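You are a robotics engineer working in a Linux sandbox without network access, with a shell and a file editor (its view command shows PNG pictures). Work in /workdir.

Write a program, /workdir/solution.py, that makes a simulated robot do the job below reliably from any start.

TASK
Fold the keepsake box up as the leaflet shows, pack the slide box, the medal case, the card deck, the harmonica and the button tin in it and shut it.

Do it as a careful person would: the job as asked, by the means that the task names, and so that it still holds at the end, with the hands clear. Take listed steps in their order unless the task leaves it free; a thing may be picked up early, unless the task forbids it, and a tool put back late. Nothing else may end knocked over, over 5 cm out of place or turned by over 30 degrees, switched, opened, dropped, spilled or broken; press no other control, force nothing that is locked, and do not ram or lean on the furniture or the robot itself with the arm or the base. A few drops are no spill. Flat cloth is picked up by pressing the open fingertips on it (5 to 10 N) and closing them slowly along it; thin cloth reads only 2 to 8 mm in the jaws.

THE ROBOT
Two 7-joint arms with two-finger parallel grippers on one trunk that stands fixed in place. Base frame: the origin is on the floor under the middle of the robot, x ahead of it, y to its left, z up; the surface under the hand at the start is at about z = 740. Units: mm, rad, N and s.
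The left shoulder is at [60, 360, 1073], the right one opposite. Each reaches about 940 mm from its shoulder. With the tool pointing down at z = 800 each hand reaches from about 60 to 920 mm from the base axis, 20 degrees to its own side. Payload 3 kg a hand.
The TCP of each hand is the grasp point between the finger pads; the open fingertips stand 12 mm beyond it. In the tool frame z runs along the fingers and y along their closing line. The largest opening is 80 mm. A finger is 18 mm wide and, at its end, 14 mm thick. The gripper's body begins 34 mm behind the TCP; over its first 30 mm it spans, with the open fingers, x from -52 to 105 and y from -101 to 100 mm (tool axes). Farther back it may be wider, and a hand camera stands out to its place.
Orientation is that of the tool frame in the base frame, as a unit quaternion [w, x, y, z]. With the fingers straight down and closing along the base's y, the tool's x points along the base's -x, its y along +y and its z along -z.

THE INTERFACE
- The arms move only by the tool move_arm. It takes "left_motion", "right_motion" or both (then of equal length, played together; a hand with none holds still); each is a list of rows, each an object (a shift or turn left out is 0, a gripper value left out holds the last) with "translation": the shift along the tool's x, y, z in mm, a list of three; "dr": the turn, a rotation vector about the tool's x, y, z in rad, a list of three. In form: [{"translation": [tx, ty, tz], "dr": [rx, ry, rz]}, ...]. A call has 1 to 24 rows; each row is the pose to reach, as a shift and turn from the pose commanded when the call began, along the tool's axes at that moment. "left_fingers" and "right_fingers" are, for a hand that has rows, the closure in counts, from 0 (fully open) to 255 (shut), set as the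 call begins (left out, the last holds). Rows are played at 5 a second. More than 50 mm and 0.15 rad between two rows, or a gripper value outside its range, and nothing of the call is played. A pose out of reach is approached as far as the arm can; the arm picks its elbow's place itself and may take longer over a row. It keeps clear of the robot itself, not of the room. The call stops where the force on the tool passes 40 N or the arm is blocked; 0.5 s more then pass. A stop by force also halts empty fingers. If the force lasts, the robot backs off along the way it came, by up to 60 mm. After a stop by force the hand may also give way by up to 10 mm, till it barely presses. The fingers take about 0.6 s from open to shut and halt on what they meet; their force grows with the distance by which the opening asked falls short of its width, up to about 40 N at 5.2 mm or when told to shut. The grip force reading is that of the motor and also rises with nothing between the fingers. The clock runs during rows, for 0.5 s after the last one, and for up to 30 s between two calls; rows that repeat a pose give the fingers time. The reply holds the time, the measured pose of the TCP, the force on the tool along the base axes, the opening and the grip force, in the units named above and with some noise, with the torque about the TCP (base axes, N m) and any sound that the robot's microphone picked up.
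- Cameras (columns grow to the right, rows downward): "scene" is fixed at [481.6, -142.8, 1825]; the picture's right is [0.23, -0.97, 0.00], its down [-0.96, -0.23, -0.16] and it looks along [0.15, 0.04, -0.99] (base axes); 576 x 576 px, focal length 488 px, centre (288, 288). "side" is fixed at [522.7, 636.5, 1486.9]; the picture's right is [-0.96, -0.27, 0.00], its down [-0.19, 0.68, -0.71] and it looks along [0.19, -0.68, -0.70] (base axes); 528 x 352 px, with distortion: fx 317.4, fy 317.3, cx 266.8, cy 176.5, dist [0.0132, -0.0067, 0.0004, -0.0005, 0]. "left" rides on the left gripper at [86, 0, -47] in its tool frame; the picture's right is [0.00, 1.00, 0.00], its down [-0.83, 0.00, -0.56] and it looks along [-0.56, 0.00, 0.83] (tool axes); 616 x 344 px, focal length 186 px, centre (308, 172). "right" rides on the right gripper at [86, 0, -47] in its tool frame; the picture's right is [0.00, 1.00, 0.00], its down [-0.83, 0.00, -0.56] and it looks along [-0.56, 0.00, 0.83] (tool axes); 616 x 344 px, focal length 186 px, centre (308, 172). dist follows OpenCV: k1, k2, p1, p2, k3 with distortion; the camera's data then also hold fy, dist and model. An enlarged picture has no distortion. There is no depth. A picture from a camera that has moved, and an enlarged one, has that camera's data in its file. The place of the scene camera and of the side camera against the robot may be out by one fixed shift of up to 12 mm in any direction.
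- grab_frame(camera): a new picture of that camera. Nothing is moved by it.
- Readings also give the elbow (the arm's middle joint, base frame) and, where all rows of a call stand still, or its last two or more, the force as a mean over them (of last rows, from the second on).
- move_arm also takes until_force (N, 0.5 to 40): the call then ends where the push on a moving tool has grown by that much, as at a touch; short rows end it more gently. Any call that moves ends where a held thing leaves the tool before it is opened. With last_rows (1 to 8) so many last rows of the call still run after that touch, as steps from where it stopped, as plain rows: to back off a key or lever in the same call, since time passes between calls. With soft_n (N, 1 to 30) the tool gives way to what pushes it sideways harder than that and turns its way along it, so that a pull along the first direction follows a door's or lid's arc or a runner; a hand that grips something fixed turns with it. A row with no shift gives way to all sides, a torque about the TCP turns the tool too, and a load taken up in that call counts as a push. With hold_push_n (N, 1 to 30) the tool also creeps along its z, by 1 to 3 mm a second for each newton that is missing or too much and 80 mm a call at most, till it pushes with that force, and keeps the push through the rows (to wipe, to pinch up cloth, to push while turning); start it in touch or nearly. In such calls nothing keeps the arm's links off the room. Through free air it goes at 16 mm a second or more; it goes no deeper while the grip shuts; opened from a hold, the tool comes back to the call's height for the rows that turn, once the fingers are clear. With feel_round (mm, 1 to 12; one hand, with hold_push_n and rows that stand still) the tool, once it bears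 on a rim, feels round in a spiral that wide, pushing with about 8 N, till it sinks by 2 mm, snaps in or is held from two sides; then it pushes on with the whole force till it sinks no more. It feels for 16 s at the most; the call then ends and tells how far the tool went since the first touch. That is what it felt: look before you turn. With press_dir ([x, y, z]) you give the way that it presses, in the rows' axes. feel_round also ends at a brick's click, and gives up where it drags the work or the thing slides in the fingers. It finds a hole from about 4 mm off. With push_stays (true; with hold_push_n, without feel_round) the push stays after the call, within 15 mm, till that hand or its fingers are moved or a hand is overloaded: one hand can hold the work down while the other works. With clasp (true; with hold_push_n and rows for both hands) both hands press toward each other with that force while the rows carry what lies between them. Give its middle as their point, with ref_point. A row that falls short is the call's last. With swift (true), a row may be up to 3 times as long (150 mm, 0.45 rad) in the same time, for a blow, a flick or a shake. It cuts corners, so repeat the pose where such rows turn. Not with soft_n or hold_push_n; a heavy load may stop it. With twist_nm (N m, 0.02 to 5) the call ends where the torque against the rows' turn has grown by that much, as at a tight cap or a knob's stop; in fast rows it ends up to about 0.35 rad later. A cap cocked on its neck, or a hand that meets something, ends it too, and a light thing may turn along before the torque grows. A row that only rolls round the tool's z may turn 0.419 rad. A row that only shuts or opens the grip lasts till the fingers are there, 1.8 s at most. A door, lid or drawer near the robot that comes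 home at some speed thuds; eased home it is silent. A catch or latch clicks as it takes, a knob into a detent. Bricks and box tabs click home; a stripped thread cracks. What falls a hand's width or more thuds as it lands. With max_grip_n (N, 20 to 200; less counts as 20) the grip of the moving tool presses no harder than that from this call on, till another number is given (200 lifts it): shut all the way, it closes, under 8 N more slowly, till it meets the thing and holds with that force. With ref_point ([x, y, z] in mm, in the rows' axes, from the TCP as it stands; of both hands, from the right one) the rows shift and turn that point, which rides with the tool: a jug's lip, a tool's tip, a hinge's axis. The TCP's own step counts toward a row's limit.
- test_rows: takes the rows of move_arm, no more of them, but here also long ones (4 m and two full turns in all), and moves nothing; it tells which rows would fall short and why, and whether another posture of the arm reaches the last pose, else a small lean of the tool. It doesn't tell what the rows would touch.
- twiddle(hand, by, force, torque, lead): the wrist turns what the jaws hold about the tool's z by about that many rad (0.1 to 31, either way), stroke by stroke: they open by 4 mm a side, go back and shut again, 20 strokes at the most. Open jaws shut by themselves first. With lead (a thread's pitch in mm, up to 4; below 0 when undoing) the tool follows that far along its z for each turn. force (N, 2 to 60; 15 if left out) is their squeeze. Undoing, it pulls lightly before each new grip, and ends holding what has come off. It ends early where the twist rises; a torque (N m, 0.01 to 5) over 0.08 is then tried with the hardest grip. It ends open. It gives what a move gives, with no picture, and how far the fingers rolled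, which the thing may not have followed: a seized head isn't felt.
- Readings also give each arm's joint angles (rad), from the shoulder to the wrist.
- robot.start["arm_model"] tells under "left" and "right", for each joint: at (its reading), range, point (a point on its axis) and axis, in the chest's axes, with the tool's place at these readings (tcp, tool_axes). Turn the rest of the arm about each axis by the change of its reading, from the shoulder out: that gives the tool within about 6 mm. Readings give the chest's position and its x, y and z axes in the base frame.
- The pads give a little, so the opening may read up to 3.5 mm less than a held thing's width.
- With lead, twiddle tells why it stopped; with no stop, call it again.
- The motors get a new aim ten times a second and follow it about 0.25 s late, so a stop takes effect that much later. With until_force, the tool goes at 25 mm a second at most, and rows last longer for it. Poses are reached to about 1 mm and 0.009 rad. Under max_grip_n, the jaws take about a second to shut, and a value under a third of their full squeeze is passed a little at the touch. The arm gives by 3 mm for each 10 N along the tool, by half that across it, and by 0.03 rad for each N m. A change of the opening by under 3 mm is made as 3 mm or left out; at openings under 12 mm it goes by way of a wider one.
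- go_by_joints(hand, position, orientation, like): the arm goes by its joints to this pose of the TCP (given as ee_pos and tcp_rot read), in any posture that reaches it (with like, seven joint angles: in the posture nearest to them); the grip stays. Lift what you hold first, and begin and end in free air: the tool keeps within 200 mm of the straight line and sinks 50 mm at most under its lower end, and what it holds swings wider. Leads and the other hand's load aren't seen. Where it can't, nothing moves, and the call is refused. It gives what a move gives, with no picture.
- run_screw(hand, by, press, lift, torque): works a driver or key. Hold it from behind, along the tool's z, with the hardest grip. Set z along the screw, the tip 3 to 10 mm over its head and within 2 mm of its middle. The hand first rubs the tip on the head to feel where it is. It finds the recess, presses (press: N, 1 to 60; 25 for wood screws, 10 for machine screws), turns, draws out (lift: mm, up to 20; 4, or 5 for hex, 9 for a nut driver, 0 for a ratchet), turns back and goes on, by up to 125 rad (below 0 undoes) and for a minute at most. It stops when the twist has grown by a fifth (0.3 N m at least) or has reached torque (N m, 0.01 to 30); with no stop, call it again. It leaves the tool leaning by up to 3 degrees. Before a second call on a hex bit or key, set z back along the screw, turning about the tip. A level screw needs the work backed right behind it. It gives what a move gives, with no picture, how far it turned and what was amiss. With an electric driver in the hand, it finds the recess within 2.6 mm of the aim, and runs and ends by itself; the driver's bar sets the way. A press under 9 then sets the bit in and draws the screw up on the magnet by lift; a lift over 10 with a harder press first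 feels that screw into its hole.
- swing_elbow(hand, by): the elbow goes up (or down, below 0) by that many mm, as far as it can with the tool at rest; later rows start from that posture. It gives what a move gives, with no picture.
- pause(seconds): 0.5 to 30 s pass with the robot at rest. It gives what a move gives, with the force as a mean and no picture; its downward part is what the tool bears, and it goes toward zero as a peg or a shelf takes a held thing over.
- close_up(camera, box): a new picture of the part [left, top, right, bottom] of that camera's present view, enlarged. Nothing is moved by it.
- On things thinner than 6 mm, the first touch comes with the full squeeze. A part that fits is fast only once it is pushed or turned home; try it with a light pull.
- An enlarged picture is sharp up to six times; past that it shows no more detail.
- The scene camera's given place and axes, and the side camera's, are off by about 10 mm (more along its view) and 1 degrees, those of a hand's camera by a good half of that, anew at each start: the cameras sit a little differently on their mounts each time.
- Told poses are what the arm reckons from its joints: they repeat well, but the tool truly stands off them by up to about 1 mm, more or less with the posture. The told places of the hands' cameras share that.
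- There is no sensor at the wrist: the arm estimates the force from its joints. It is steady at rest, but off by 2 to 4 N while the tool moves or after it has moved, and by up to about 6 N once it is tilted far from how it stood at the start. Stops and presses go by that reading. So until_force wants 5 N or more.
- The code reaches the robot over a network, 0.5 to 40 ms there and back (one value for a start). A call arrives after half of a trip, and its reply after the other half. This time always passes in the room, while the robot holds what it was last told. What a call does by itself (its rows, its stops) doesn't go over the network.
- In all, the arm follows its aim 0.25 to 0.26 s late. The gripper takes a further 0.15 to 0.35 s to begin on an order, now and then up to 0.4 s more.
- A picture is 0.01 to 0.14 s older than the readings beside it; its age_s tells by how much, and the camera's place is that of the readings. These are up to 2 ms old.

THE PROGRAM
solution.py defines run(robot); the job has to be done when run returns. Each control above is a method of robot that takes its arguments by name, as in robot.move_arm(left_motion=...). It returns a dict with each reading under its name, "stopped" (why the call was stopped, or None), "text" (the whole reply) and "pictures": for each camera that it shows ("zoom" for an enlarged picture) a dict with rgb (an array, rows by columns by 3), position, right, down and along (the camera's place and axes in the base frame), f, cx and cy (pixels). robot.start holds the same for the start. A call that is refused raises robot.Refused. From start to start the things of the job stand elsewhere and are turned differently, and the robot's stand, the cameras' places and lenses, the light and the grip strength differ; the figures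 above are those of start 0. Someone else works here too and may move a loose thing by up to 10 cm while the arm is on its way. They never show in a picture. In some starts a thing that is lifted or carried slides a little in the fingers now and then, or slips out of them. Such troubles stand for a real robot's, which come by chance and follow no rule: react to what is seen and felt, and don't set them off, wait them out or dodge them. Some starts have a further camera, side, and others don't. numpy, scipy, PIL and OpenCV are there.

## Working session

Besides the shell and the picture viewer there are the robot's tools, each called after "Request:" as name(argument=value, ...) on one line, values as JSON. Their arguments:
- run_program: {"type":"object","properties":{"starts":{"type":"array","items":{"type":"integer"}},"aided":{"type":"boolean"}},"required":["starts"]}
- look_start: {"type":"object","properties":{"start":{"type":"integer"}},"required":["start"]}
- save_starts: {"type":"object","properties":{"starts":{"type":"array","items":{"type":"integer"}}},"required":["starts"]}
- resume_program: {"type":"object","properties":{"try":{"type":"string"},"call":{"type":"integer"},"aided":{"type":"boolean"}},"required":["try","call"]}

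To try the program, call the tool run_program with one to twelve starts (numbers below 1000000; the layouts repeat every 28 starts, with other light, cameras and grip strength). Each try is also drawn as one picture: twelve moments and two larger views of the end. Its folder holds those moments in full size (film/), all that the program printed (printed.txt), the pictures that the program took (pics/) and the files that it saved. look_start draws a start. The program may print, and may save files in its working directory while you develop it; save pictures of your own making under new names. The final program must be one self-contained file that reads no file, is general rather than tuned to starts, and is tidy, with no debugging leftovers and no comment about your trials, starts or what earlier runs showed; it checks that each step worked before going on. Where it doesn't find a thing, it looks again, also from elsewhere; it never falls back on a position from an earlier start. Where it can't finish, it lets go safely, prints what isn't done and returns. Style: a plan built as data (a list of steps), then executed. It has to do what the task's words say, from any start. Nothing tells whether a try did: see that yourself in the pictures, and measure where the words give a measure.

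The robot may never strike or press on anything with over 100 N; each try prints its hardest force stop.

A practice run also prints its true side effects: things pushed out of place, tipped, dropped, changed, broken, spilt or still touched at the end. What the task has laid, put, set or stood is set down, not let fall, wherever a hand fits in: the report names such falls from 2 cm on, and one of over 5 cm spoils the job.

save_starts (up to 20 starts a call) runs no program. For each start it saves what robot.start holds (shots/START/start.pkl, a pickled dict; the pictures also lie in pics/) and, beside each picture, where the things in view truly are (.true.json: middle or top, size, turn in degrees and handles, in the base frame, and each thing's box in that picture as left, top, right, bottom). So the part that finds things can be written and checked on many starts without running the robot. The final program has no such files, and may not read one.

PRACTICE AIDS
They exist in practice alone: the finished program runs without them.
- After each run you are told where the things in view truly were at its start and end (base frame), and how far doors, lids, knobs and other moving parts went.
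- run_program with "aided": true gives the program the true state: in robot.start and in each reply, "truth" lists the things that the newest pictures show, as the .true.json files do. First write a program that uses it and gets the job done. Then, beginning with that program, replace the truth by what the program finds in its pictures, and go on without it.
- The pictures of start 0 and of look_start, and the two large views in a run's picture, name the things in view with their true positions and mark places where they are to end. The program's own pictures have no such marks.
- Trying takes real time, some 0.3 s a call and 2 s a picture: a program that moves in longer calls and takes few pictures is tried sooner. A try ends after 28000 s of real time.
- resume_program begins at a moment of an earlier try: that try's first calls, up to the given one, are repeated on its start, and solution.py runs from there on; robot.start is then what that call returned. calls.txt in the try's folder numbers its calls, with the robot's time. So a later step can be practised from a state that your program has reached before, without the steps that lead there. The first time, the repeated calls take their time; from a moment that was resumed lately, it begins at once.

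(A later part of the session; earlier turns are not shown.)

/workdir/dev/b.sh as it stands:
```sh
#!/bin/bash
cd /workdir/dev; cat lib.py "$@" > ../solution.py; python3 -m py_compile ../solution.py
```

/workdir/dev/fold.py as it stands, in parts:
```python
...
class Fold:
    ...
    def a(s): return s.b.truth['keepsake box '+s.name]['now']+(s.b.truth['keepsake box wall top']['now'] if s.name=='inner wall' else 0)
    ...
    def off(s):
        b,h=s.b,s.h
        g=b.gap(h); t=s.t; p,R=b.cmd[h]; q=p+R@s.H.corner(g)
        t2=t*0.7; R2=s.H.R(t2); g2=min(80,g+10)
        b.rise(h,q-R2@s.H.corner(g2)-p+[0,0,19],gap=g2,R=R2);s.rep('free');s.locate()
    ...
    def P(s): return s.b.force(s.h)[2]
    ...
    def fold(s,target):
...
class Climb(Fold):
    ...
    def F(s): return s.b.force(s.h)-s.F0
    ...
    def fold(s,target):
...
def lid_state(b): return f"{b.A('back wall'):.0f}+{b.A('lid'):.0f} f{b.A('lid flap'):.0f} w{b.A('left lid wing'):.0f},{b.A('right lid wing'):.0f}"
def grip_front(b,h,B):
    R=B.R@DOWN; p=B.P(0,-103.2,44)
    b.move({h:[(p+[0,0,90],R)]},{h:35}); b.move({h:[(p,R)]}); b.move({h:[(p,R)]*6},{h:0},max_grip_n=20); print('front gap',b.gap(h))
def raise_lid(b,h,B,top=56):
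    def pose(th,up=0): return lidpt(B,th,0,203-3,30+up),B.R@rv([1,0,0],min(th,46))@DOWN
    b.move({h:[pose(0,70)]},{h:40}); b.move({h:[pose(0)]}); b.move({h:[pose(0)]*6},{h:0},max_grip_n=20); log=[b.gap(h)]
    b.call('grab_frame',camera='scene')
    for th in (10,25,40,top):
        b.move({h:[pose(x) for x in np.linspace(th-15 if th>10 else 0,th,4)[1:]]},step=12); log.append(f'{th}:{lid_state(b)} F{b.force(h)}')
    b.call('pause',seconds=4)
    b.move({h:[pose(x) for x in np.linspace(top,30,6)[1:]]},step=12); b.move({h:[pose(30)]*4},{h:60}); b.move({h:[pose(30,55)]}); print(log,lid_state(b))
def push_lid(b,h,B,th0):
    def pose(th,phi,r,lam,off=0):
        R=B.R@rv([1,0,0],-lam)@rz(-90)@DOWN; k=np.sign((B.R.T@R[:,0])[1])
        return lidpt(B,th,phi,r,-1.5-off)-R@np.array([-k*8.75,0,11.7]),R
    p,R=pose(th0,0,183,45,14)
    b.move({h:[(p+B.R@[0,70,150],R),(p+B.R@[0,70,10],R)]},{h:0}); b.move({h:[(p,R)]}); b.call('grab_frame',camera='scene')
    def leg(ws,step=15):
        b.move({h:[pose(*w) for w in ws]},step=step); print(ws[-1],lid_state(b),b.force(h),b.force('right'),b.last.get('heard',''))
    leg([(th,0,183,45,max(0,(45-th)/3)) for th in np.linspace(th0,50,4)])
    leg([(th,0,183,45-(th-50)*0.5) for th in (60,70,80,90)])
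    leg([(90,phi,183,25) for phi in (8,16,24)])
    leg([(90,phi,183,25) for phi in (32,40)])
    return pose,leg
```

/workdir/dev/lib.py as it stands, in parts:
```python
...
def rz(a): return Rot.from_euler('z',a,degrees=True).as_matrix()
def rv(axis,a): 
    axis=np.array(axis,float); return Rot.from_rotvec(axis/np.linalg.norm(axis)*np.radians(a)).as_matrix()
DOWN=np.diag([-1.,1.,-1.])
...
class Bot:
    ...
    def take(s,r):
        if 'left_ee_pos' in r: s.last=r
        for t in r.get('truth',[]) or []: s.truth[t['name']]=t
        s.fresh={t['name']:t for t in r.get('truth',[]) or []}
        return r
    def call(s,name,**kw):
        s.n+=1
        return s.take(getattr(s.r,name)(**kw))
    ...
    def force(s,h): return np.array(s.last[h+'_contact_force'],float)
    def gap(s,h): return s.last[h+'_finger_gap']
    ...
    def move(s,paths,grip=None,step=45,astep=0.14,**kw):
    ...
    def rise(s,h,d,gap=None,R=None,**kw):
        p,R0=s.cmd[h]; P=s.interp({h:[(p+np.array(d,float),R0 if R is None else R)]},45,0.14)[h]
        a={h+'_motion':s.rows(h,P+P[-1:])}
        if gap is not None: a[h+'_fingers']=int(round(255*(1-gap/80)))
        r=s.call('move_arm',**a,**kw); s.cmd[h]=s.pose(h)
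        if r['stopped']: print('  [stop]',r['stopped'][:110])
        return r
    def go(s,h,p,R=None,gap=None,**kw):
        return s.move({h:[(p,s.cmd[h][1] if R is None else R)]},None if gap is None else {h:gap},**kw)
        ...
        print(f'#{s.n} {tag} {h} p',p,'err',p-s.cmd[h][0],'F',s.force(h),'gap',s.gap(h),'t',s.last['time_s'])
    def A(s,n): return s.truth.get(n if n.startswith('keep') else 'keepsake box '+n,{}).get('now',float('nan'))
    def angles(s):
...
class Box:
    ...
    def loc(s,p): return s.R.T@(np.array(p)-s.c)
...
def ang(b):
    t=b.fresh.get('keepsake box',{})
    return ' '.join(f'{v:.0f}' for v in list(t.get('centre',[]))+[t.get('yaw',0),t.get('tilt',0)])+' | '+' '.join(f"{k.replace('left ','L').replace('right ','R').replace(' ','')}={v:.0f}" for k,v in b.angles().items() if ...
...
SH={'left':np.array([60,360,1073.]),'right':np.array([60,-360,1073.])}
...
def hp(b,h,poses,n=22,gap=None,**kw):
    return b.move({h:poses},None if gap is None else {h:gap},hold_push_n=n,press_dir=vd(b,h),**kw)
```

```bash
cd /workdir; cat > tmp/lay.py <<'E'
import numpy as np,time,sys
from scipy.optimize import minimize
IT={'slide':(75,54),'medal':(70,44),'deck':(88,56),'harm':(100,27),'tin':(50,50)}
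N=list(IT)
def sep(a,b):
    dx=abs(a[0]-b[0])-a[2]-b[2]; dy=abs(a[1]-b[1])-a[3]-b[3]
    return (np.hypot(dx,dy) if dx>0 and dy>0 else max(dx,dy))-a[4]-b[4]
def margins(z,o,order):
    x=z[:10];off=z[10:14];ph=z[14];t=z[15]
    R=[];F=[];W=[]
    for i,n in enumerate(N):
        l,w=IT[n]; c=x[2*i:2*i+2]
        if n=='tin':
            d=np.array([np.cos(ph),np.sin(ph)]); p=np.array([-d[1],d[0]]); R.append((c[0],c[1],0,0,25))
            F.append([tuple(c+s*d*39+q*p*4)+(0,0,6.5) for s in(1,-1) for q in (1,-1)]); W.append([tuple(c+s*d*53+q*p*10)+(0,0,0) for s in(1,-1) for q in (1,-1)])
        else:
            R.append((c[0],c[1])+((l/2,w/2,0) if o[i] else (w/2,l/2,0)))
            F.append([(c[0]+off[i],c[1],9,w/2+2.5+16,0) if o[i] else (c[0],c[1]+off[i],w/2+2.5+16,9,0)])
            W.append([(c[0]+off[i],c[1],11,w/2+2.5+26,0) if o[i] else (c[0],c[1]+off[i],w/2+2.5+26,11,0)])
    m=[]
    for i in range(5):
        r=R[i]
        m+=[86-r[0]-r[2]-r[4],86+r[0]-r[2]-r[4],87.5-r[1]-r[3]-r[4],79+r[1]-r[3]-r[4]]
        for w in W[i]: m+=[100-w[0]-w[2]-t,100+w[0]-w[2]-t,98+w[1]-w[3]-t,sep(w,(80,110,35.5,8.3,0))-t,sep(w,(-80,110,35.5,8.3,0))-t]
        for j in range(5):
            if order.index(j)<order.index(i): m+=[sep(R[i],R[j])-t]+[sep(f,R[j])-t for f in F[i]]
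    return np.array(m)
rng=np.random.default_rng(int(sys.argv[1])); res=[]; t0=time.time()
while time.time()-t0<200:
    o=rng.integers(0,2,5); order=list(rng.permutation(5)); x=np.r_[rng.uniform(-55,55,10),0,0,0,0,rng.uniform(0,3.14),0]
    r=minimize(lambda z:-z[-1],x,constraints={'type':'ineq','fun':lambda z:margins(z,o,order)},bounds=[(-90,90)]*10+[(-8,8)]*4+[(-1,4),(-50,50)],method='SLSQP',options={'maxiter':30})
    if margins(r.x,o,order).min()>-0.2: res.append((r.x[-1],o,order,r.x))
res.sort(key=lambda r:-r[0])
for m,o,order,x in res[:5]: print(f'{m:.1f}',[(N[i],round(x[2*i]),round(x[2*i+1]))+(('X' if o[i] else 'Y',round(x[10+i])) if i<4 else (round(np.degrees(x[14])),)) for i in order])
E
OMP_NUM_THREADS=1 python3 tmp/lay.py 1 & OMP_NUM_THREADS=1 python3 tmp/lay.py 2; wait
```

```text
6.3 [('medal', 43, 42, 'Y', 0), ('harm', -35, 69, 'X', 8), ('slide', 38, -39, 'Y', 0), ('deck', -39, -35, 'X', 0), ('tin', -41, 24, 0)]
5.0 [('medal', -45, -28, 'Y', 0), ('slide', -40, 50, 'Y', 0), ('tin', 61, -6, 94), ('deck', 36, 59, 'X', -8), ('harm', 33, -50, 'X', -8)]
4.0 [('medal', -42, -44, 'Y', 0), ('tin', -43, 20, 0), ('deck', 42, 28, 'X', 0), ('harm', -19, 74, 'X', 4), ('slide', 30, -41, 'Y', 0)]
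3.5 [('slide', -48, 39, 'X', 0), ('harm', 19, -29, 'Y', 0), ('medal', 28, 66, 'X', 0), ('tin', 61, -5, 115), ('deck', -42, -38, 'X', 0)]
2.7 [('tin', -61, 1, 120), ('deck', 41, 43, 'Y', 0), ('harm', -20, -28, 'Y', -8), ('medal', -25, 66, 'X', 0), ('slide', 42, -41, 'Y', 0)]
5.0 [('slide', 40, 49, 'Y', 0), ('deck', -36, 59, 'X', 8), ('medal', 44, -30, 'Y', 0), ('harm', -17, -29, 'Y', -7), ('tin', -60, -38, 68)]
3.8 [('tin', 56, -46, 128), ('medal', -51, -44, 'X', 0), ('slide', 48, 42, 'X', 0), ('deck', -38, 59, 'X', 8), ('harm', 0, -4, 'X', -3)]
3.7 [('medal', -46, -44, 'X', 0), ('slide', -38, 19, 'Y', 0), ('deck', 41, -38, 'X', 0), ('tin', 43, 19, 158), ('harm', 24, 74, 'X', -6)]
3.5 [('slide', 43, -39, 'X', 0), ('deck', -42, -38, 'X', 0), ('medal', -46, 29, 'Y', 0), ('tin', 43, 17, 180), ('harm', 30, 74, 'X', -8)]
3.5 [('harm', 19, -29, 'Y', 0), ('medal', 43, 48, 'X', 5), ('deck', -42, -38, 'X', 0), ('tin', 61, -38, 81), ('slide', -41, 48, 'Y', 3)]
```

```bash
cd /workdir
cat >> dev/fold.py <<'E'
LAY=[('medal case',43,42,90,44),('harmonica',-35,69,0,27),('slide box',38,-39,90,54),('card deck',-39,-35,0,56),('button tin',-41,24,90,50)]
def wrap(a,m=180): return (a+m/2)%m-m/2
def pack(b):
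    for name,x,y,az,w in LAY:
        b.call('grab_frame',camera='scene'); B=Box(b); t=b.truth[name]; c=np.array(t['centre']); h='left' if c[1]>B.c[1] else 'right'
        yaw=0 if name=='button tin' else wrap(t['yaw']); R=rz(yaw)@DOWN; p=np.array([c[0],c[1],740+9+11.7])
        b.move({h:[(p+[0,0,110],R)]},{h:80}); b.call('grab_frame',camera=h); b.move({h:[(p+[0,0,20],R),(p,R)]})
        b.move({h:[(p,R)]*6},{h:0},max_grip_n=20); g=b.gap(h); f0=b.force(h)
        b.move({h:[(p+[0,0,15],R),(p+[0,0,70],R)]}); b.call('pause',seconds=0.6); f1=b.force(h)
        a=B.yaw+az; a=a-180 if (az==90 and h=='right') else a
        if az==90: a=B.yaw+(90 if h=='right' else -90)
        R=rz(a)@DOWN; q=B.P(x,y,12+11.7)
        b.move({h:[(q+[0,0,67],R)]}); b.call('grab_frame',camera=h); b.move({h:[(q+[0,0,12],R),(q+[0,0,3],R)]},step=20); f2=b.force(h); b.move({h:[(q-[0,0,0.5],R)]}); f3=b.force(h)
        b.move({h:[b.cmd[h]]*4},{h:g+6.5}); b.move({h:[(q+[0,0,20],R),(q+[0,0,110],R)]},step=25); b.call('grab_frame',camera=h)
        t=b.truth[name]; print(name,g,f0,f1,f2,f3,B.loc(t['centre']),t['yaw'])
        b.go(h,[520,400 if h=='left' else -420,930],DOWN)
def tuck(b,h,B,y,z,lam=60):
    R=B.R@rv([1,0,0],lam)@rz(90)@DOWN; k=np.sign(R[2,0])
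    return B.P(0,y,z)-R@np.array([k*8.75,0,11.7]),R
E
cat > dev/e25.py <<'E'
def run(robot):
    b=Bot(robot); h='left'
    pack(b); b.call('grab_frame',camera='scene'); print('CALL',b.n)
    B=Box(b); grip_front(b,'right',B); raise_lid(b,h,B,42); b.call('grab_frame',camera='side'); print('CALL',b.n)
    pose,leg=push_lid(b,h,B,20)
    b.move({'right':[b.cmd['right']]*3},{'right':35}); b.rise('right',[0,0,25]); b.move({'right':[tuck(b,'right',B,-170,110,30),tuck(b,'right',B,-135,73)]},{'right':0})
    b.call('grab_frame',camera='right'); print('CALL',b.n)
    leg([(90,phi,183,25) for phi in (32,40,48,56,64)]); leg([(90,phi,183,25) for phi in (70,74)]); b.call('grab_frame',camera='right'); print('CALL',b.n)
    for y in (-105,-98,-92):
        b.move({'right':[tuck(b,'right',B,y,73)]},step=6); print(y,lid_state(b),ang(b)[:16])
    leg([(90,phi,183,25) for phi in (77,80,82)],4); b.call('grab_frame',camera='right'); print('CALL',b.n)
    b.move({'right':[tuck(b,'right',B,-125,73)]},step=10); print(lid_state(b))
    for phi in (85,87,89,90,90.5,91,91.5):
        leg([(90,phi,183,25)],6)
        if b.force(h)[2]>20: break
    b.call('grab_frame',camera='side'); b.call('pause',seconds=4)
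    leg([(90,86,183,25)],6);leg([(90,60,183,25)],10); b.call('grab_frame',camera='side')
E
sed -i "s/^    leg(\[(90,phi,183,25) for phi in (8,16,24)\])/    leg([(90,phi,183,25) for phi in (8,16,20)])/; /^    leg(\[(90,phi,183,25) for phi in (32,40)\])/d" dev/fold.py; dev/b.sh fold.py e25.py
```

```text
(no output)
```

Request:
resume_program(try="069_start10", call=935, aided=true)

```text
start 10: the program ran to its end; ended at 1470 s after 123 calls; force stops 0; side effects: none; picture: runs/070_start10/film.png
truly, at the start (base frame, mm): keepsake box middle [622.0, -43.0, 741.0], turned -4.0 degrees; slide box middle [656.0, 464.0, 750.0], turned 52.0 degrees; keepsake box inside top [622.0, -42.0, 743.0], turned -4.0 degrees; medal case middle [811.0, 419.0, 750.0], turned -10.0 degrees; card deck middle [537.0, -503.0, 749.0], turned -175.0 degrees; harmonica middle [652.0, -360.0, 749.0], turned 114.0 degrees; button tin middle [883.0, -291.0, 750.0], turned -138.0 degrees; keepsake box inner wall middle [607.0, -232.0, 741.0], turned to 0.0 degrees (shut 90.0, open 0.0); keepsake box left front ear middle [485.0, -166.0, 741.0], turned to -0.0 degrees (shut 90.0, open 0.0); keepsake box wall top middle [610.0, -204.0, 741.0], turned to -0.0 degrees (shut 90.0, open 0.0); keepsake box left back ear middle [505.0, 97.0, 741.0], turned to 0.0 degrees (shut 90.0, open 0.0); keepsake box back wall middle [632.0, 88.0, 741.0], turned to -0.0 degrees (shut 90.0, open 0.0); keepsake box front wall middle [612.0, -175.0, 741.0], turned to -0.0 degrees (shut 90.0, open 0.0); keepsake box left lid wing middle [524.0, 227.0, 741.0], turned to 0.0 degrees (shut 90.0, open 0.0); keepsake box lid middle [641.0, 215.0, 741.0], turned to 0.0 degrees (shut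 90.0, open 0.0); keepsake box left side middle [495.0, -34.0, 741.0], turned to 0.0 degrees (shut 90.0, open 0.0)
truly, at the end (base frame, mm): keepsake box middle [629.0, -17.0, 741.0], turned 2.0 degrees; slide box middle [670.0, -54.0, 753.0], turned -88.0 degrees; keepsake box inside top [629.0, -15.0, 743.0], turned 2.0 degrees; medal case middle [672.0, 27.0, 753.0], turned -88.0 degrees; card deck middle [593.0, -53.0, 752.0], turned -178.0 degrees; harmonica middle [591.0, 51.0, 752.0], turned -178.0 degrees; button tin middle [883.0, -291.0, 750.0], turned -138.0 degrees; keepsake box wall top middle [633.0, -121.0, 793.0], turned to 83.9 degrees (shut 90.0, open 0.0); keepsake box front wall middle [633.0, -124.0, 767.0], turned to 89.5 degrees (shut 90.0, open 0.0); keepsake box inner wall middle [633.0, -117.0, 768.0], turned to 95.3 degrees (shut 90.0, open 0.0); keepsake box right front ear middle [706.0, -118.0, 767.0], turned to 89.6 degrees (shut 90.0, open 0.0); keepsake box right side middle [731.0, -13.0, 767.0], turned to 89.1 degrees (shut 90.0, open 0.0); keepsake box left side middle [527.0, -21.0, 767.0], turned to 89.0 degrees (shut 90.0, open 0.0); keepsake box right back ear middle [699.0, 91.0, 767.0], turned to 86.0 degrees (shut 90.0, open 0.0); keepsake box left back ear middle [552.0, 87.0, 767.0], turned to 82.2 degrees (shut 90.0, open 0.0); keepsake box back wall middle [624.0, 115.0, 743.0], turned to 3.4 degrees (shut 90.0, open 0.0)
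truly, parts that move: keepsake box inner wall turns from 90 (shut) to 0 (open) degrees: 0 at the start, 0 to 95.3 on the way, 95.3 at the end; keepsake box left front ear turns from 90 (shut) to 0 (open) degrees: -0 at the start, -0 to 89.6 on the way, 89.6 at the end; keepsake box wall top turns from 90 (shut) to 0 (open) degrees: -0 at the start, -0 to 86.6 on the way, 83.9 at the end; keepsake box left back ear turns from 90 (shut) to 0 (open) degrees: 0 at the start, 0 to 88.2 on the way, 82.2 at the end; keepsake box back wall turns from 90 (shut) to 0 (open) degrees: -0 at the start, -0.1 to 3.4 on the way, 3.4 at the end; keepsake box front wall turns from 90 (shut) to 0 (open) degrees: -0 at the start, -0 to 90.1 on the way, 89.5 at the end; keepsake box left lid wing turns from 90 (shut) to 0 (open) degrees: 0 at the start, 0 to 161.4 on the way, 94.5 at the end; keepsake box lid turns from 90 (shut) to 0 (open) degrees: 0 at the start, 0 to 20.3 on the way, 4.5 at the end
  0.5  5.2] [44.5 42.5 13. ] -88.0
harmonica 26.5 [ 1.3 -0.7 -0.5] [ 0.9  1.2 -2.5] [ 0.7 -0.6  0. ] [ 0.5 -0.6  0.5] [-35.6  68.3  12. ] -178.0
slide box 53.7 [-1.1 -1.2  3.9] [ 0.3  0.3 -0.4] [0.5 0.4 0.2] [-0.4  1.2  4.3] [ 39.7 -38.4  13. ] -88.0
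card deck 55.6 [ 0.4  1.8 -1.1] [ 0.6  0.5 -1.6] [ 0.2 -0.3 -2.5] [ 0.3 -0.2 -0.6] [-38.2 -34.7  12. ] -178.0
  [short] right [-18.2  -5.8   3.2] ['right hand out of reach, approached as far as the arm can:row 9 (row 9: the arm is stretched; short by 20.0 mm and 0.0 rad)']
  [short] right [-17.9  -5.3 103.7] ['right hand out of reach, approached as far as the arm can:row 1 (row 1: the arm is stretched; short by 21.0 mm and 0.0 rad)']
  [short] right [-17.9  -4.6  91.5] ['right hand out of reach, approached as far as the arm can:row 1 (row 1: the arm is stretched; short by 24.0 mm and 0.0 rad)']
  [short] right [-18.   -4.3  12.1] ['right hand out of reach, approached as far as the arm can:row 1 (row 1: the arm is stretched; short by 30.0 mm and 0.0 rad)']
button tin 36.7 [ 0.9  1.2 -1.4] [ 0.  -0.5 -0.9] [-1.6 -0.1 -1.3] [-1.1  0.  -1.3] [ 244.2 -283.7   10. ] -138.0
CALL 76
front gap 9.7
[3.0, '10:0+6 f89 w95,92 F[ 1.5  3.  -0.5]', '25:0+14 f88 w95,92 F[ 0.9  2.9 -0.9]', '40:0+19 f87 w95,92 F[1.9 2.  0. ]', '42:0+20 f86 w95,92 F[ 0.9  0.9 -0.2]'] 0+3 f88 w95,92
CALL 92
(np.float64(50.0), 0, 183, 45, 0) 0+4 f96 w94,92 [-1.4  0.4 -2.1] [ 0.4 -0.9 -1.7] 
(90, 0, 183, 25.0) 3+4 f96 w94,92 [-0.5  0.4 -1.2] [ 0.5 -0.3 -1.7] 
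(90, 20, 183, 25) 3+4 f96 w94,92 [-1.  -0.2 -1.3] [ 0.4 -0.5 -1.9] 
CALL 102
(90, 64, 183, 25) 3+4 f96 w94,92 [-1.   0.1  0.1] [ 0.5  1.9 -1.1] 
(90, 74, 183, 25) 3+4 f96 w94,92 [-2.4  0.4 -0.9] [ 0.   1.8 -1.8] 
CALL 105
-105 3+4 f96 w94,92 629 -17 741 2 0 
-98 3+4 f96 w94,92 629 -17 741 2 0 
-92 3+4 f96 w94,92 629 -17 741 2 0 
(90, 82, 183, 25) 3+4 f96 w94,92 [-1.3  0.2  0.2] [0.8 2.1 0.4] 
CALL 110
3+4 f96 w94,92
(90, 85, 183, 25) 3+4 f96 w94,92 [-1.1  1.  -0.5] [0.3 2.5 0.6] 
(90, 87, 183, 25) 3+4 f96 w94,92 [-0.7  0.6 -0.1] [0.5 2.6 0.7] 
(90, 89, 183, 25) 3+4 f96 w94,92 [-0.3  0.9 -0.3] [0.2 2.3 0.6] 
(90, 90, 183, 25) 3+4 f96 w94,92 [-0.7  0.5 -0.4] [0.6 2.3 0.6] 
(90, 90.5, 183, 25) 3+4 f96 w94,92 [-1.1  0.5 -0.3] [0.6 2.4 0.6] 
(90, 91, 183, 25) 3+4 f96 w94,92 [-0.9  0.2  0. ] [0.5 2.4 0.8] 
(90, 91.5, 183, 25) 3+4 f96 w94,92 [-0.8  0.7 -0.2] [0.5 2.4 0.8] 
(90, 86, 183, 25) 3+4 f96 w94,92 [-0.5  0.1 -2.3] [0.5 2.3 0.7] 
(90, 60, 183, 25) 3+4 f96 w94,92 [-0.8 -0.3 -2.6] [0.5 2.5 0.6]
```

```bash
cd /workdir
python3 - <<'E'
s=open('/workdir/dev/fold.py').read()
s=s.replace("""def pack(b):
    for name,x,y,az,w in LAY:
        b.call('grab_frame',camera='scene'); B=Box(b); t=b.truth[name]; c=np.array(t['centre']); h='left' if c[1]>B.c[1] else 'right'
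""","""def nearer(b,h,name):
    t=b.truth[name]; c=np.array(t['centre']); d=(c-SH[h])*[1,1,0]; r=np.linalg.norm(d); d/=r
    if r<780: return
    tau=np.clip((r-770)/3.3,8,35); az=np.degrees(np.arctan2(d[1],d[0])); R=rz(az)@rv([0,1,0],-tau)@DOWN
    top=np.array([c[0],c[1],740+t['size'][2]]); p=top-R@np.array([8.75,0,11.7])
    b.move({h:[(p+[0,0,100]-30*d,R)]},{h:0}); b.move({h:[(p+[0,0,15],R),(p+[0,0,2],R)]}); hp(b,h,[b.cmd[h]]*8,n=10)
    p=b.pose(h)[0]-[0,0,3]; print('press',b.force(h)); b.cmd[h]=b.pose(h)
    b.move({h:[(p-d*(r-760),R)]},step=8); print('drag',b.force(h)); b.rise(h,[0,0,90]); b.call('grab_frame',camera=h); print(b.truth[name]['centre'])
def pack(b,lay=LAY):
    for name,x,y,az,w in lay:
        b.call('grab_frame',camera='scene'); B=Box(b); t=b.truth[name]; c=np.array(t['centre']); h='left' if c[1]>B.c[1] else 'right'
        nearer(b,h,name); t=b.truth[name]; c=np.array(t['centre'])
""")
s=s.replace("""    R=B.R@DOWN; p=B.P(0,-103.2,44)
    b.move({h:[(p+[0,0,90],R)]},{h:35})""","""    R=B.R@rz(90)@DOWN; p=B.P(-101.6,-55,44)
    b.move({h:[(p+[0,0,90],R)]},{h:30})""")
s=s.replace("for phi in (8,16,20)])","for phi in (6,12)])")
open('/workdir/dev/fold.py','w').write(s)
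E
sed -i 's/pack(b);/pack(b,LAY[-1:]);/; s/for phi in (32,40,48,56,64)/for phi in (22,32,40,48,56,64)/; s/raise_lid(b,h,B,42)/raise_lid(b,h,B,46)/' dev/e25.py; dev/b.sh fold.py e25.py
```

```text
(no output)
```

Request:
resume_program(try="070_start10", call=1011, aided=true)

```text
start 10: the program ran to its end; ended at 1501 s after 69 calls; force stops 0; side effects: none; picture: runs/071_start10/film.png
truly, at the start (base frame, mm): keepsake box middle [622.0, -43.0, 741.0], turned -4.0 degrees; slide box middle [656.0, 464.0, 750.0], turned 52.0 degrees; keepsake box inside top [622.0, -42.0, 743.0], turned -4.0 degrees; medal case middle [811.0, 419.0, 750.0], turned -10.0 degrees; card deck middle [537.0, -503.0, 749.0], turned -175.0 degrees; harmonica middle [652.0, -360.0, 749.0], turned 114.0 degrees; button tin middle [883.0, -291.0, 750.0], turned -138.0 degrees; keepsake box inner wall middle [607.0, -232.0, 741.0], turned to 0.0 degrees (shut 90.0, open 0.0); keepsake box left front ear middle [485.0, -166.0, 741.0], turned to -0.0 degrees (shut 90.0, open 0.0); keepsake box wall top middle [610.0, -204.0, 741.0], turned to -0.0 degrees (shut 90.0, open 0.0); keepsake box left back ear middle [505.0, 97.0, 741.0], turned to 0.0 degrees (shut 90.0, open 0.0); keepsake box back wall middle [632.0, 88.0, 741.0], turned to -0.0 degrees (shut 90.0, open 0.0); keepsake box front wall middle [612.0, -175.0, 741.0], turned to -0.0 degrees (shut 90.0, open 0.0); keepsake box left lid wing middle [524.0, 227.0, 741.0], turned to 0.0 degrees (shut 90.0, open 0.0); keepsake box lid middle [641.0, 215.0, 741.0], turned to 0.0 degrees (shut 90.0, open 0.0); keepsake box left side middle [495.0, -34.0, 741.0], turned to 0.0 degrees (shut 90.0, open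 0.0)
truly, at the end (base frame, mm): keepsake box middle [628.0, -17.0, 741.0], turned 2.0 degrees; slide box middle [669.0, -54.0, 753.0], turned -88.0 degrees; keepsake box inside top [628.0, -15.0, 743.0], turned 2.0 degrees; medal case middle [671.0, 27.0, 753.0], turned -89.0 degrees; card deck middle [591.0, -53.0, 752.0], turned -178.0 degrees; harmonica middle [590.0, 51.0, 752.0], turned -179.0 degrees; button tin middle [584.0, 5.0, 753.0], turned -46.0 degrees; keepsake box wall top middle [631.0, -120.0, 793.0], turned to 86.6 degrees (shut 90.0, open 0.0); keepsake box front wall middle [631.0, -124.0, 767.0], turned to 89.5 degrees (shut 90.0, open 0.0); keepsake box inner wall middle [631.0, -117.0, 768.0], turned to 92.6 degrees (shut 90.0, open 0.0); keepsake box right side middle [729.0, -13.0, 767.0], turned to 89.1 degrees (shut 90.0, open 0.0); keepsake box left side middle [526.0, -20.0, 767.0], turned to 90.1 degrees (shut 90.0, open 0.0); keepsake box right back ear middle [697.0, 91.0, 767.0], turned to 86.0 degrees (shut 90.0, open 0.0); keepsake box left back ear middle [551.0, 87.0, 767.0], turned to 83.6 degrees (shut 90.0, open 0.0); keepsake box back wall middle [623.0, 115.0, 745.0], turned to 7.0 degrees (shut 90.0, open 0.0); keepsake box lid middle [619.0, 239.0, 769.0], turned to 5.4 degrees (shut 90.0, open 0.0)
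truly, parts that move: keepsake box inner wall turns from 90 (shut) to 0 (open) degrees: 0 at the start, 0 to 92.6 on the way, 92.6 at the end; keepsake box left front ear turns from 90 (shut) to 0 (open) degrees: -0 at the start, -0 to -0 on the way, -0 at the end; keepsake box wall top turns from 90 (shut) to 0 (open) degrees: -0 at the start, -0 to 86.6 on the way, 86.6 at the end; keepsake box left back ear turns from 90 (shut) to 0 (open) degrees: 0 at the start, 0 to 88.2 on the way, 83.6 at the end; keepsake box back wall turns from 90 (shut) to 0 (open) degrees: -0 at the start, -0 to 7 on the way, 7 at the end; keepsake box front wall turns from 90 (shut) to 0 (open) degrees: -0 at the start, -0 to 89.5 on the way, 89.5 at the end; keepsake box left lid wing turns from 90 (shut) to 0 (open) degrees: 0 at the start, 0 to 94.6 on the way, 94.5 at the end; keepsake box lid turns from 90 (shut) to 0 (open) degrees: 0 at the start, 0 to 20.5 on the way, 5.4 at the end
press [-1.8 -0.2  9.9]
drag [ 6.2  2.7 11.6]
[816.0, -298.0, 750.0]
button tin 48.1 [ 1.8  1.7 -0.4] [ 1.  0. -1.] [-0.6  1.1 -0.5] [-0.4  1.   0.4] [-42.2  22.5  13. ] -45.0
CALL 22
front gap 3.0
[3.0, '10:0+6 f89 w95,92 F[ 1.5  3.2 -0.7]', '25:0+14 f88 w95,92 F[1.5 3.9 0. ]', '40:0+20 f86 w95,92 F[ 1.2  0.9 -0.8]', '46:0+20 f86 w95,92 F[ 1.3  1.6 -0.7]'] 0+3 f88 w94,92
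CALL 38
(np.float64(50.0), 0, 183, 45, 0) 0+5 f96 w94,92 [-1.6  0.  -1.2] [-1.7  0.5 -0.6] 
(90, 0, 183, 25.0) 7+5 f96 w94,92 [-1.4  0.8 -1.7] [-0.8  1.1 -0.4] 
(90, 12, 183, 25) 7+5 f96 w94,92 [-0.3  0.3 -1.7] [-1.5  0.5 -0.6] 
CALL 48
(90, 64, 183, 25) 7+5 f96 w94,92 [-1.  -0.9  0.4] [-1.2  1.8  0.6] 
(90, 74, 183, 25) 7+5 f96 w94,92 [-0.3 -0.4 -0.3] [-1.2  2.   0.7] 
CALL 51
-105 7+5 f96 w94,92 628 -17 741 2 0 
-98 7+5 f96 w94,92 628 -17 741 2 0 
-92 7+5 f96 w94,92 628 -17 741 2 0 
(90, 82, 183, 25) 7+5 f96 w94,92 [-0.8 -0.2  0.1] [-1.   3.  -0.8] 
CALL 56
7+5 f96 w94,92
(90, 85, 183, 25) 7+5 f96 w94,92 [-1.3  0.   0. ] [ 1.   2.7 -1.8] 
(90, 87, 183, 25) 7+5 f96 w94,92 [-1.7  0.   0. ] [ 1.2  2.7 -2. ] 
(90, 89, 183, 25) 7+5 f96 w94,92 [-1.4 -0.3  0.1] [ 1.   2.9 -2. ] 
(90, 90, 183, 25) 7+5 f96 w94,92 [-1.2 -0.1  0.4] [ 1.3  2.8 -2. ] 
(90, 90.5, 183, 25) 7+5 f96 w94,92 [-0.6  0.2  0.3] [ 1.1  2.8 -1.8] 
(90, 91, 183, 25) 7+5 f96 w94,92 [-0.7  0.   0.1] [ 1.3  2.9 -2. ] 
(90, 91.5, 183, 25) 7+5 f96 w94,92 [-1.2 -0.1 -0.2] [ 1.1  2.6 -1.9] 
(90, 86, 183, 25) 7+5 f96 w94,92 [-2.2  0.  -2.1] [ 1.3  2.8 -1.9] 
(90, 60, 183, 25) 7+5 f96 w94,92 [-0.9  0.  -1.6] [ 0.9  2.7 -1.3]
```

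```bash
cd /workdir
python3 - <<'E'
s=open('/workdir/dev/lib.py').read()
s=s.replace("def A(s,n): return s.truth.get(","def A(s,n): return s.fresh.get(")
s=s.replace("        s.fresh={t['name']:t for t in r.get('truth',[]) or []}","        if r.get('truth'): s.fresh={t['name']:t for t in r['truth']}")
open('/workdir/dev/lib.py','w').write(s)
s=open('/workdir/dev/fold.py').read()
s=s.replace("""    R=B.R@rz(90)@DOWN; p=B.P(-101.6,-55,44)
    b.move({h:[(p+[0,0,90],R)]},{h:30})""","""    R=B.R@rv([1,0,0],25)@rz(-90)@DOWN; p=B.P(-101.6,-50,46)
    b.move({h:[(p+[0,0,90],R)]},{h:30})""")
s=s.replace("B.R@rv([1,0,0],min(th,46))@DOWN","B.R@rv([1,0,0],th*1.12+4)@DOWN")
s=s.replace("""    b.call('grab_frame',camera='scene')
    for th in (10,25,40,top):""","""    b.call('grab_frame',camera='right')
    for th in (10,25,40,top):""")
s=s.replace("""np.linspace(top,30,6)[1:]]},step=12); b.move({h:[pose(30)]*4},{h:60}); b.move({h:[pose(30,55)]})""","""np.linspace(top,18,6)[1:]]},step=12); b.move({h:[pose(18)]*4},{h:60}); b.move({h:[pose(18,55)]})""")
s=s.replace("p,R=pose(th0,0,183,45,14)","p,R=pose(th0,0,183,45,16)").replace("B.R@[0,70,150],R),(p+B.R@[0,70,10],R)]},{h:0}); b.move({h:[(p,R)]}); b.call('grab_frame',camera='scene')","B.R@[0,60,150],R),(p+B.R@[0,60,10],R)]},{h:0}); b.move({h:[(p,R)]}); b.call('grab_frame',camera='right')")
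s=s.replace("np.linspace(th0,50,4)","np.linspace(th0,50,6)").replace(",183,",",179,")
open('/workdir/dev/fold.py','w').write(s)
E
sed -i 's/pack(b,LAY\[-1:\]); //; s/raise_lid(b,h,B,46)/raise_lid(b,h,B,50)/; s/push_lid(b,h,B,20)/push_lid(b,h,B,9)/; s/,183,/,179,/g' dev/e25.py; dev/b.sh fold.py e25.py
```

```text
(no output)
```

Request:
resume_program(try="071_start10", call=1033, aided=true)

```text
start 10: the program crashed; ended at 1466 s after 18 calls; force stops 1, the hardest at 40 N; side effects: keep box left side is still touched; picture: runs/072_start10/film.png
truly, at the start (base frame, mm): keepsake box middle [622.0, -43.0, 741.0], turned -4.0 degrees; slide box middle [656.0, 464.0, 750.0], turned 52.0 degrees; keepsake box inside top [622.0, -42.0, 743.0], turned -4.0 degrees; medal case middle [811.0, 419.0, 750.0], turned -10.0 degrees; card deck middle [537.0, -503.0, 749.0], turned -175.0 degrees; harmonica middle [652.0, -360.0, 749.0], turned 114.0 degrees; button tin middle [883.0, -291.0, 750.0], turned -138.0 degrees; keepsake box inner wall middle [607.0, -232.0, 741.0], turned to 0.0 degrees (shut 90.0, open 0.0); keepsake box left front ear middle [485.0, -166.0, 741.0], turned to -0.0 degrees (shut 90.0, open 0.0); keepsake box wall top middle [610.0, -204.0, 741.0], turned to -0.0 degrees (shut 90.0, open 0.0); keepsake box left back ear middle [505.0, 97.0, 741.0], turned to 0.0 degrees (shut 90.0, open 0.0); keepsake box back wall middle [632.0, 88.0, 741.0], turned to -0.0 degrees (shut 90.0, open 0.0); keepsake box front wall middle [612.0, -175.0, 741.0], turned to -0.0 degrees (shut 90.0, open 0.0); keepsake box left lid wing middle [524.0, 227.0, 741.0], turned to 0.0 degrees (shut 90.0, open 0.0); keepsake box lid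 middle [641.0, 215.0, 741.0], turned to 0.0 degrees (shut 90.0, open 0.0); keepsake box left side middle [495.0, -34.0, 741.0], turned to 0.0 degrees (shut 90.0, open 0.0)
truly, at the end (base frame, mm): keepsake box middle [626.0, -17.0, 741.0], turned 2.0 degrees; slide box middle [668.0, -53.0, 753.0], turned -88.0 degrees; keepsake box inside top [626.0, -15.0, 743.0], turned 2.0 degrees; medal case middle [669.0, 28.0, 753.0], turned -88.0 degrees; card deck middle [590.0, -53.0, 752.0], turned -178.0 degrees; harmonica middle [588.0, 51.0, 752.0], turned -178.0 degrees; button tin middle [583.0, 5.0, 753.0], turned -45.0 degrees; keepsake box left side middle [525.0, -21.0, 767.0], turned to 90.0 degrees (shut 90.0, open 0.0); keepsake box lid flap middle [613.0, 336.0, 799.0], turned to 95.3 degrees (shut 90.0, open 0.0); keepsake box left front ear middle [558.0, -123.0, 767.0], turned to 89.6 degrees (shut 90.0, open 0.0); keepsake box inner wall middle [630.0, -116.0, 768.0], turned to 92.6 degrees (shut 90.0, open 0.0); keepsake box wall top middle [630.0, -120.0, 793.0], turned to 86.6 degrees (shut 90.0, open 0.0); keepsake box lid middle [616.0, 240.0, 765.0], turned to -2.2 degrees (shut 90.0, open 0.0); keepsake box left back ear middle [549.0, 86.0, 767.0], turned to 85.5 degrees (shut 90.0, open 0.0); keepsake box right lid wing middle [713.0, 245.0, 785.0], turned to 91.8 degrees (shut 90.0, open 0.0); keepsake box left lid wing middle [521.0, 237.0, 785.0], turned to 94.5 degrees (shut 90.0, open 0.0)
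truly, parts that move: keepsake box inner wall turns from 90 (shut) to 0 (open) degrees: 0 at the start, 0 to 92.6 on the way, 92.6 at the end; keepsake box left front ear turns from 90 (shut) to 0 (open) degrees: -0 at the start, -0 to 89.6 on the way, 89.6 at the end; keepsake box wall top turns from 90 (shut) to 0 (open) degrees: -0 at the start, -0 to 86.6 on the way, 86.6 at the end; keepsake box left back ear turns from 90 (shut) to 0 (open) degrees: 0 at the start, 0 to 85.5 on the way, 85.5 at the end; keepsake box back wall turns from 90 (shut) to 0 (open) degrees: -0 at the start, -0 to -0 on the way, -0 at the end; keepsake box front wall turns from 90 (shut) to 0 (open) degrees: -0 at the start, -0 to 89.5 on the way, 89.5 at the end; keepsake box left lid wing turns from 90 (shut) to 0 (open) degrees: 0 at the start, 0 to 94.6 on the way, 94.5 at the end; keepsake box lid turns from 90 (shut) to 0 (open) degrees: 0 at the start, -2.2 to 13.6 on the way, -2.2 at the end
CALL 1
front gap 2.7
[2.7, '10:nan+5 f94 w95,92 F[ 0.9 -1.  -1.3]', '25:nan+11 f94 w95,92 F[ 1.  -1.  -1.8]', '40:nan+14 f96 w95,92 F[ 1.  -1.3 -1.5]', '50:nan+12 f97 w95,92 F[ 0.5 -1.8 -0.8]'] nan+-2 f95 wnan,92
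CALL 17
  [stop] 18 stopped in row 18 (left hand): the force on the tool passed its limit at 40 N (the readings are from after the
Traceback (most recent call last):
  File "solution.py", line 494, in run
    pose,leg=push_lid(b,h,B,9)
             ~~~~~~~~^^^^^^^^^
  File "solution.py", line 455, in push_lid
    b.move({h:[(p+B.R@[0,60,150],R),(p+B.R@[0,60,10],R)]},{h:0}); b.move({h:[(p,R)]}); b.call('grab_frame',camera='right')
    ~~~~~~^^^^^^^^^^^^^^^^^^^^^^^^^^^^^^^^^^^^^^^^^^^^^^^^^^^^^^
  File "solution.py", line 66, in move
    if s.strict: raise Fail()
                 ^^^^^^^^^^^^
<run_path>.Fail
```

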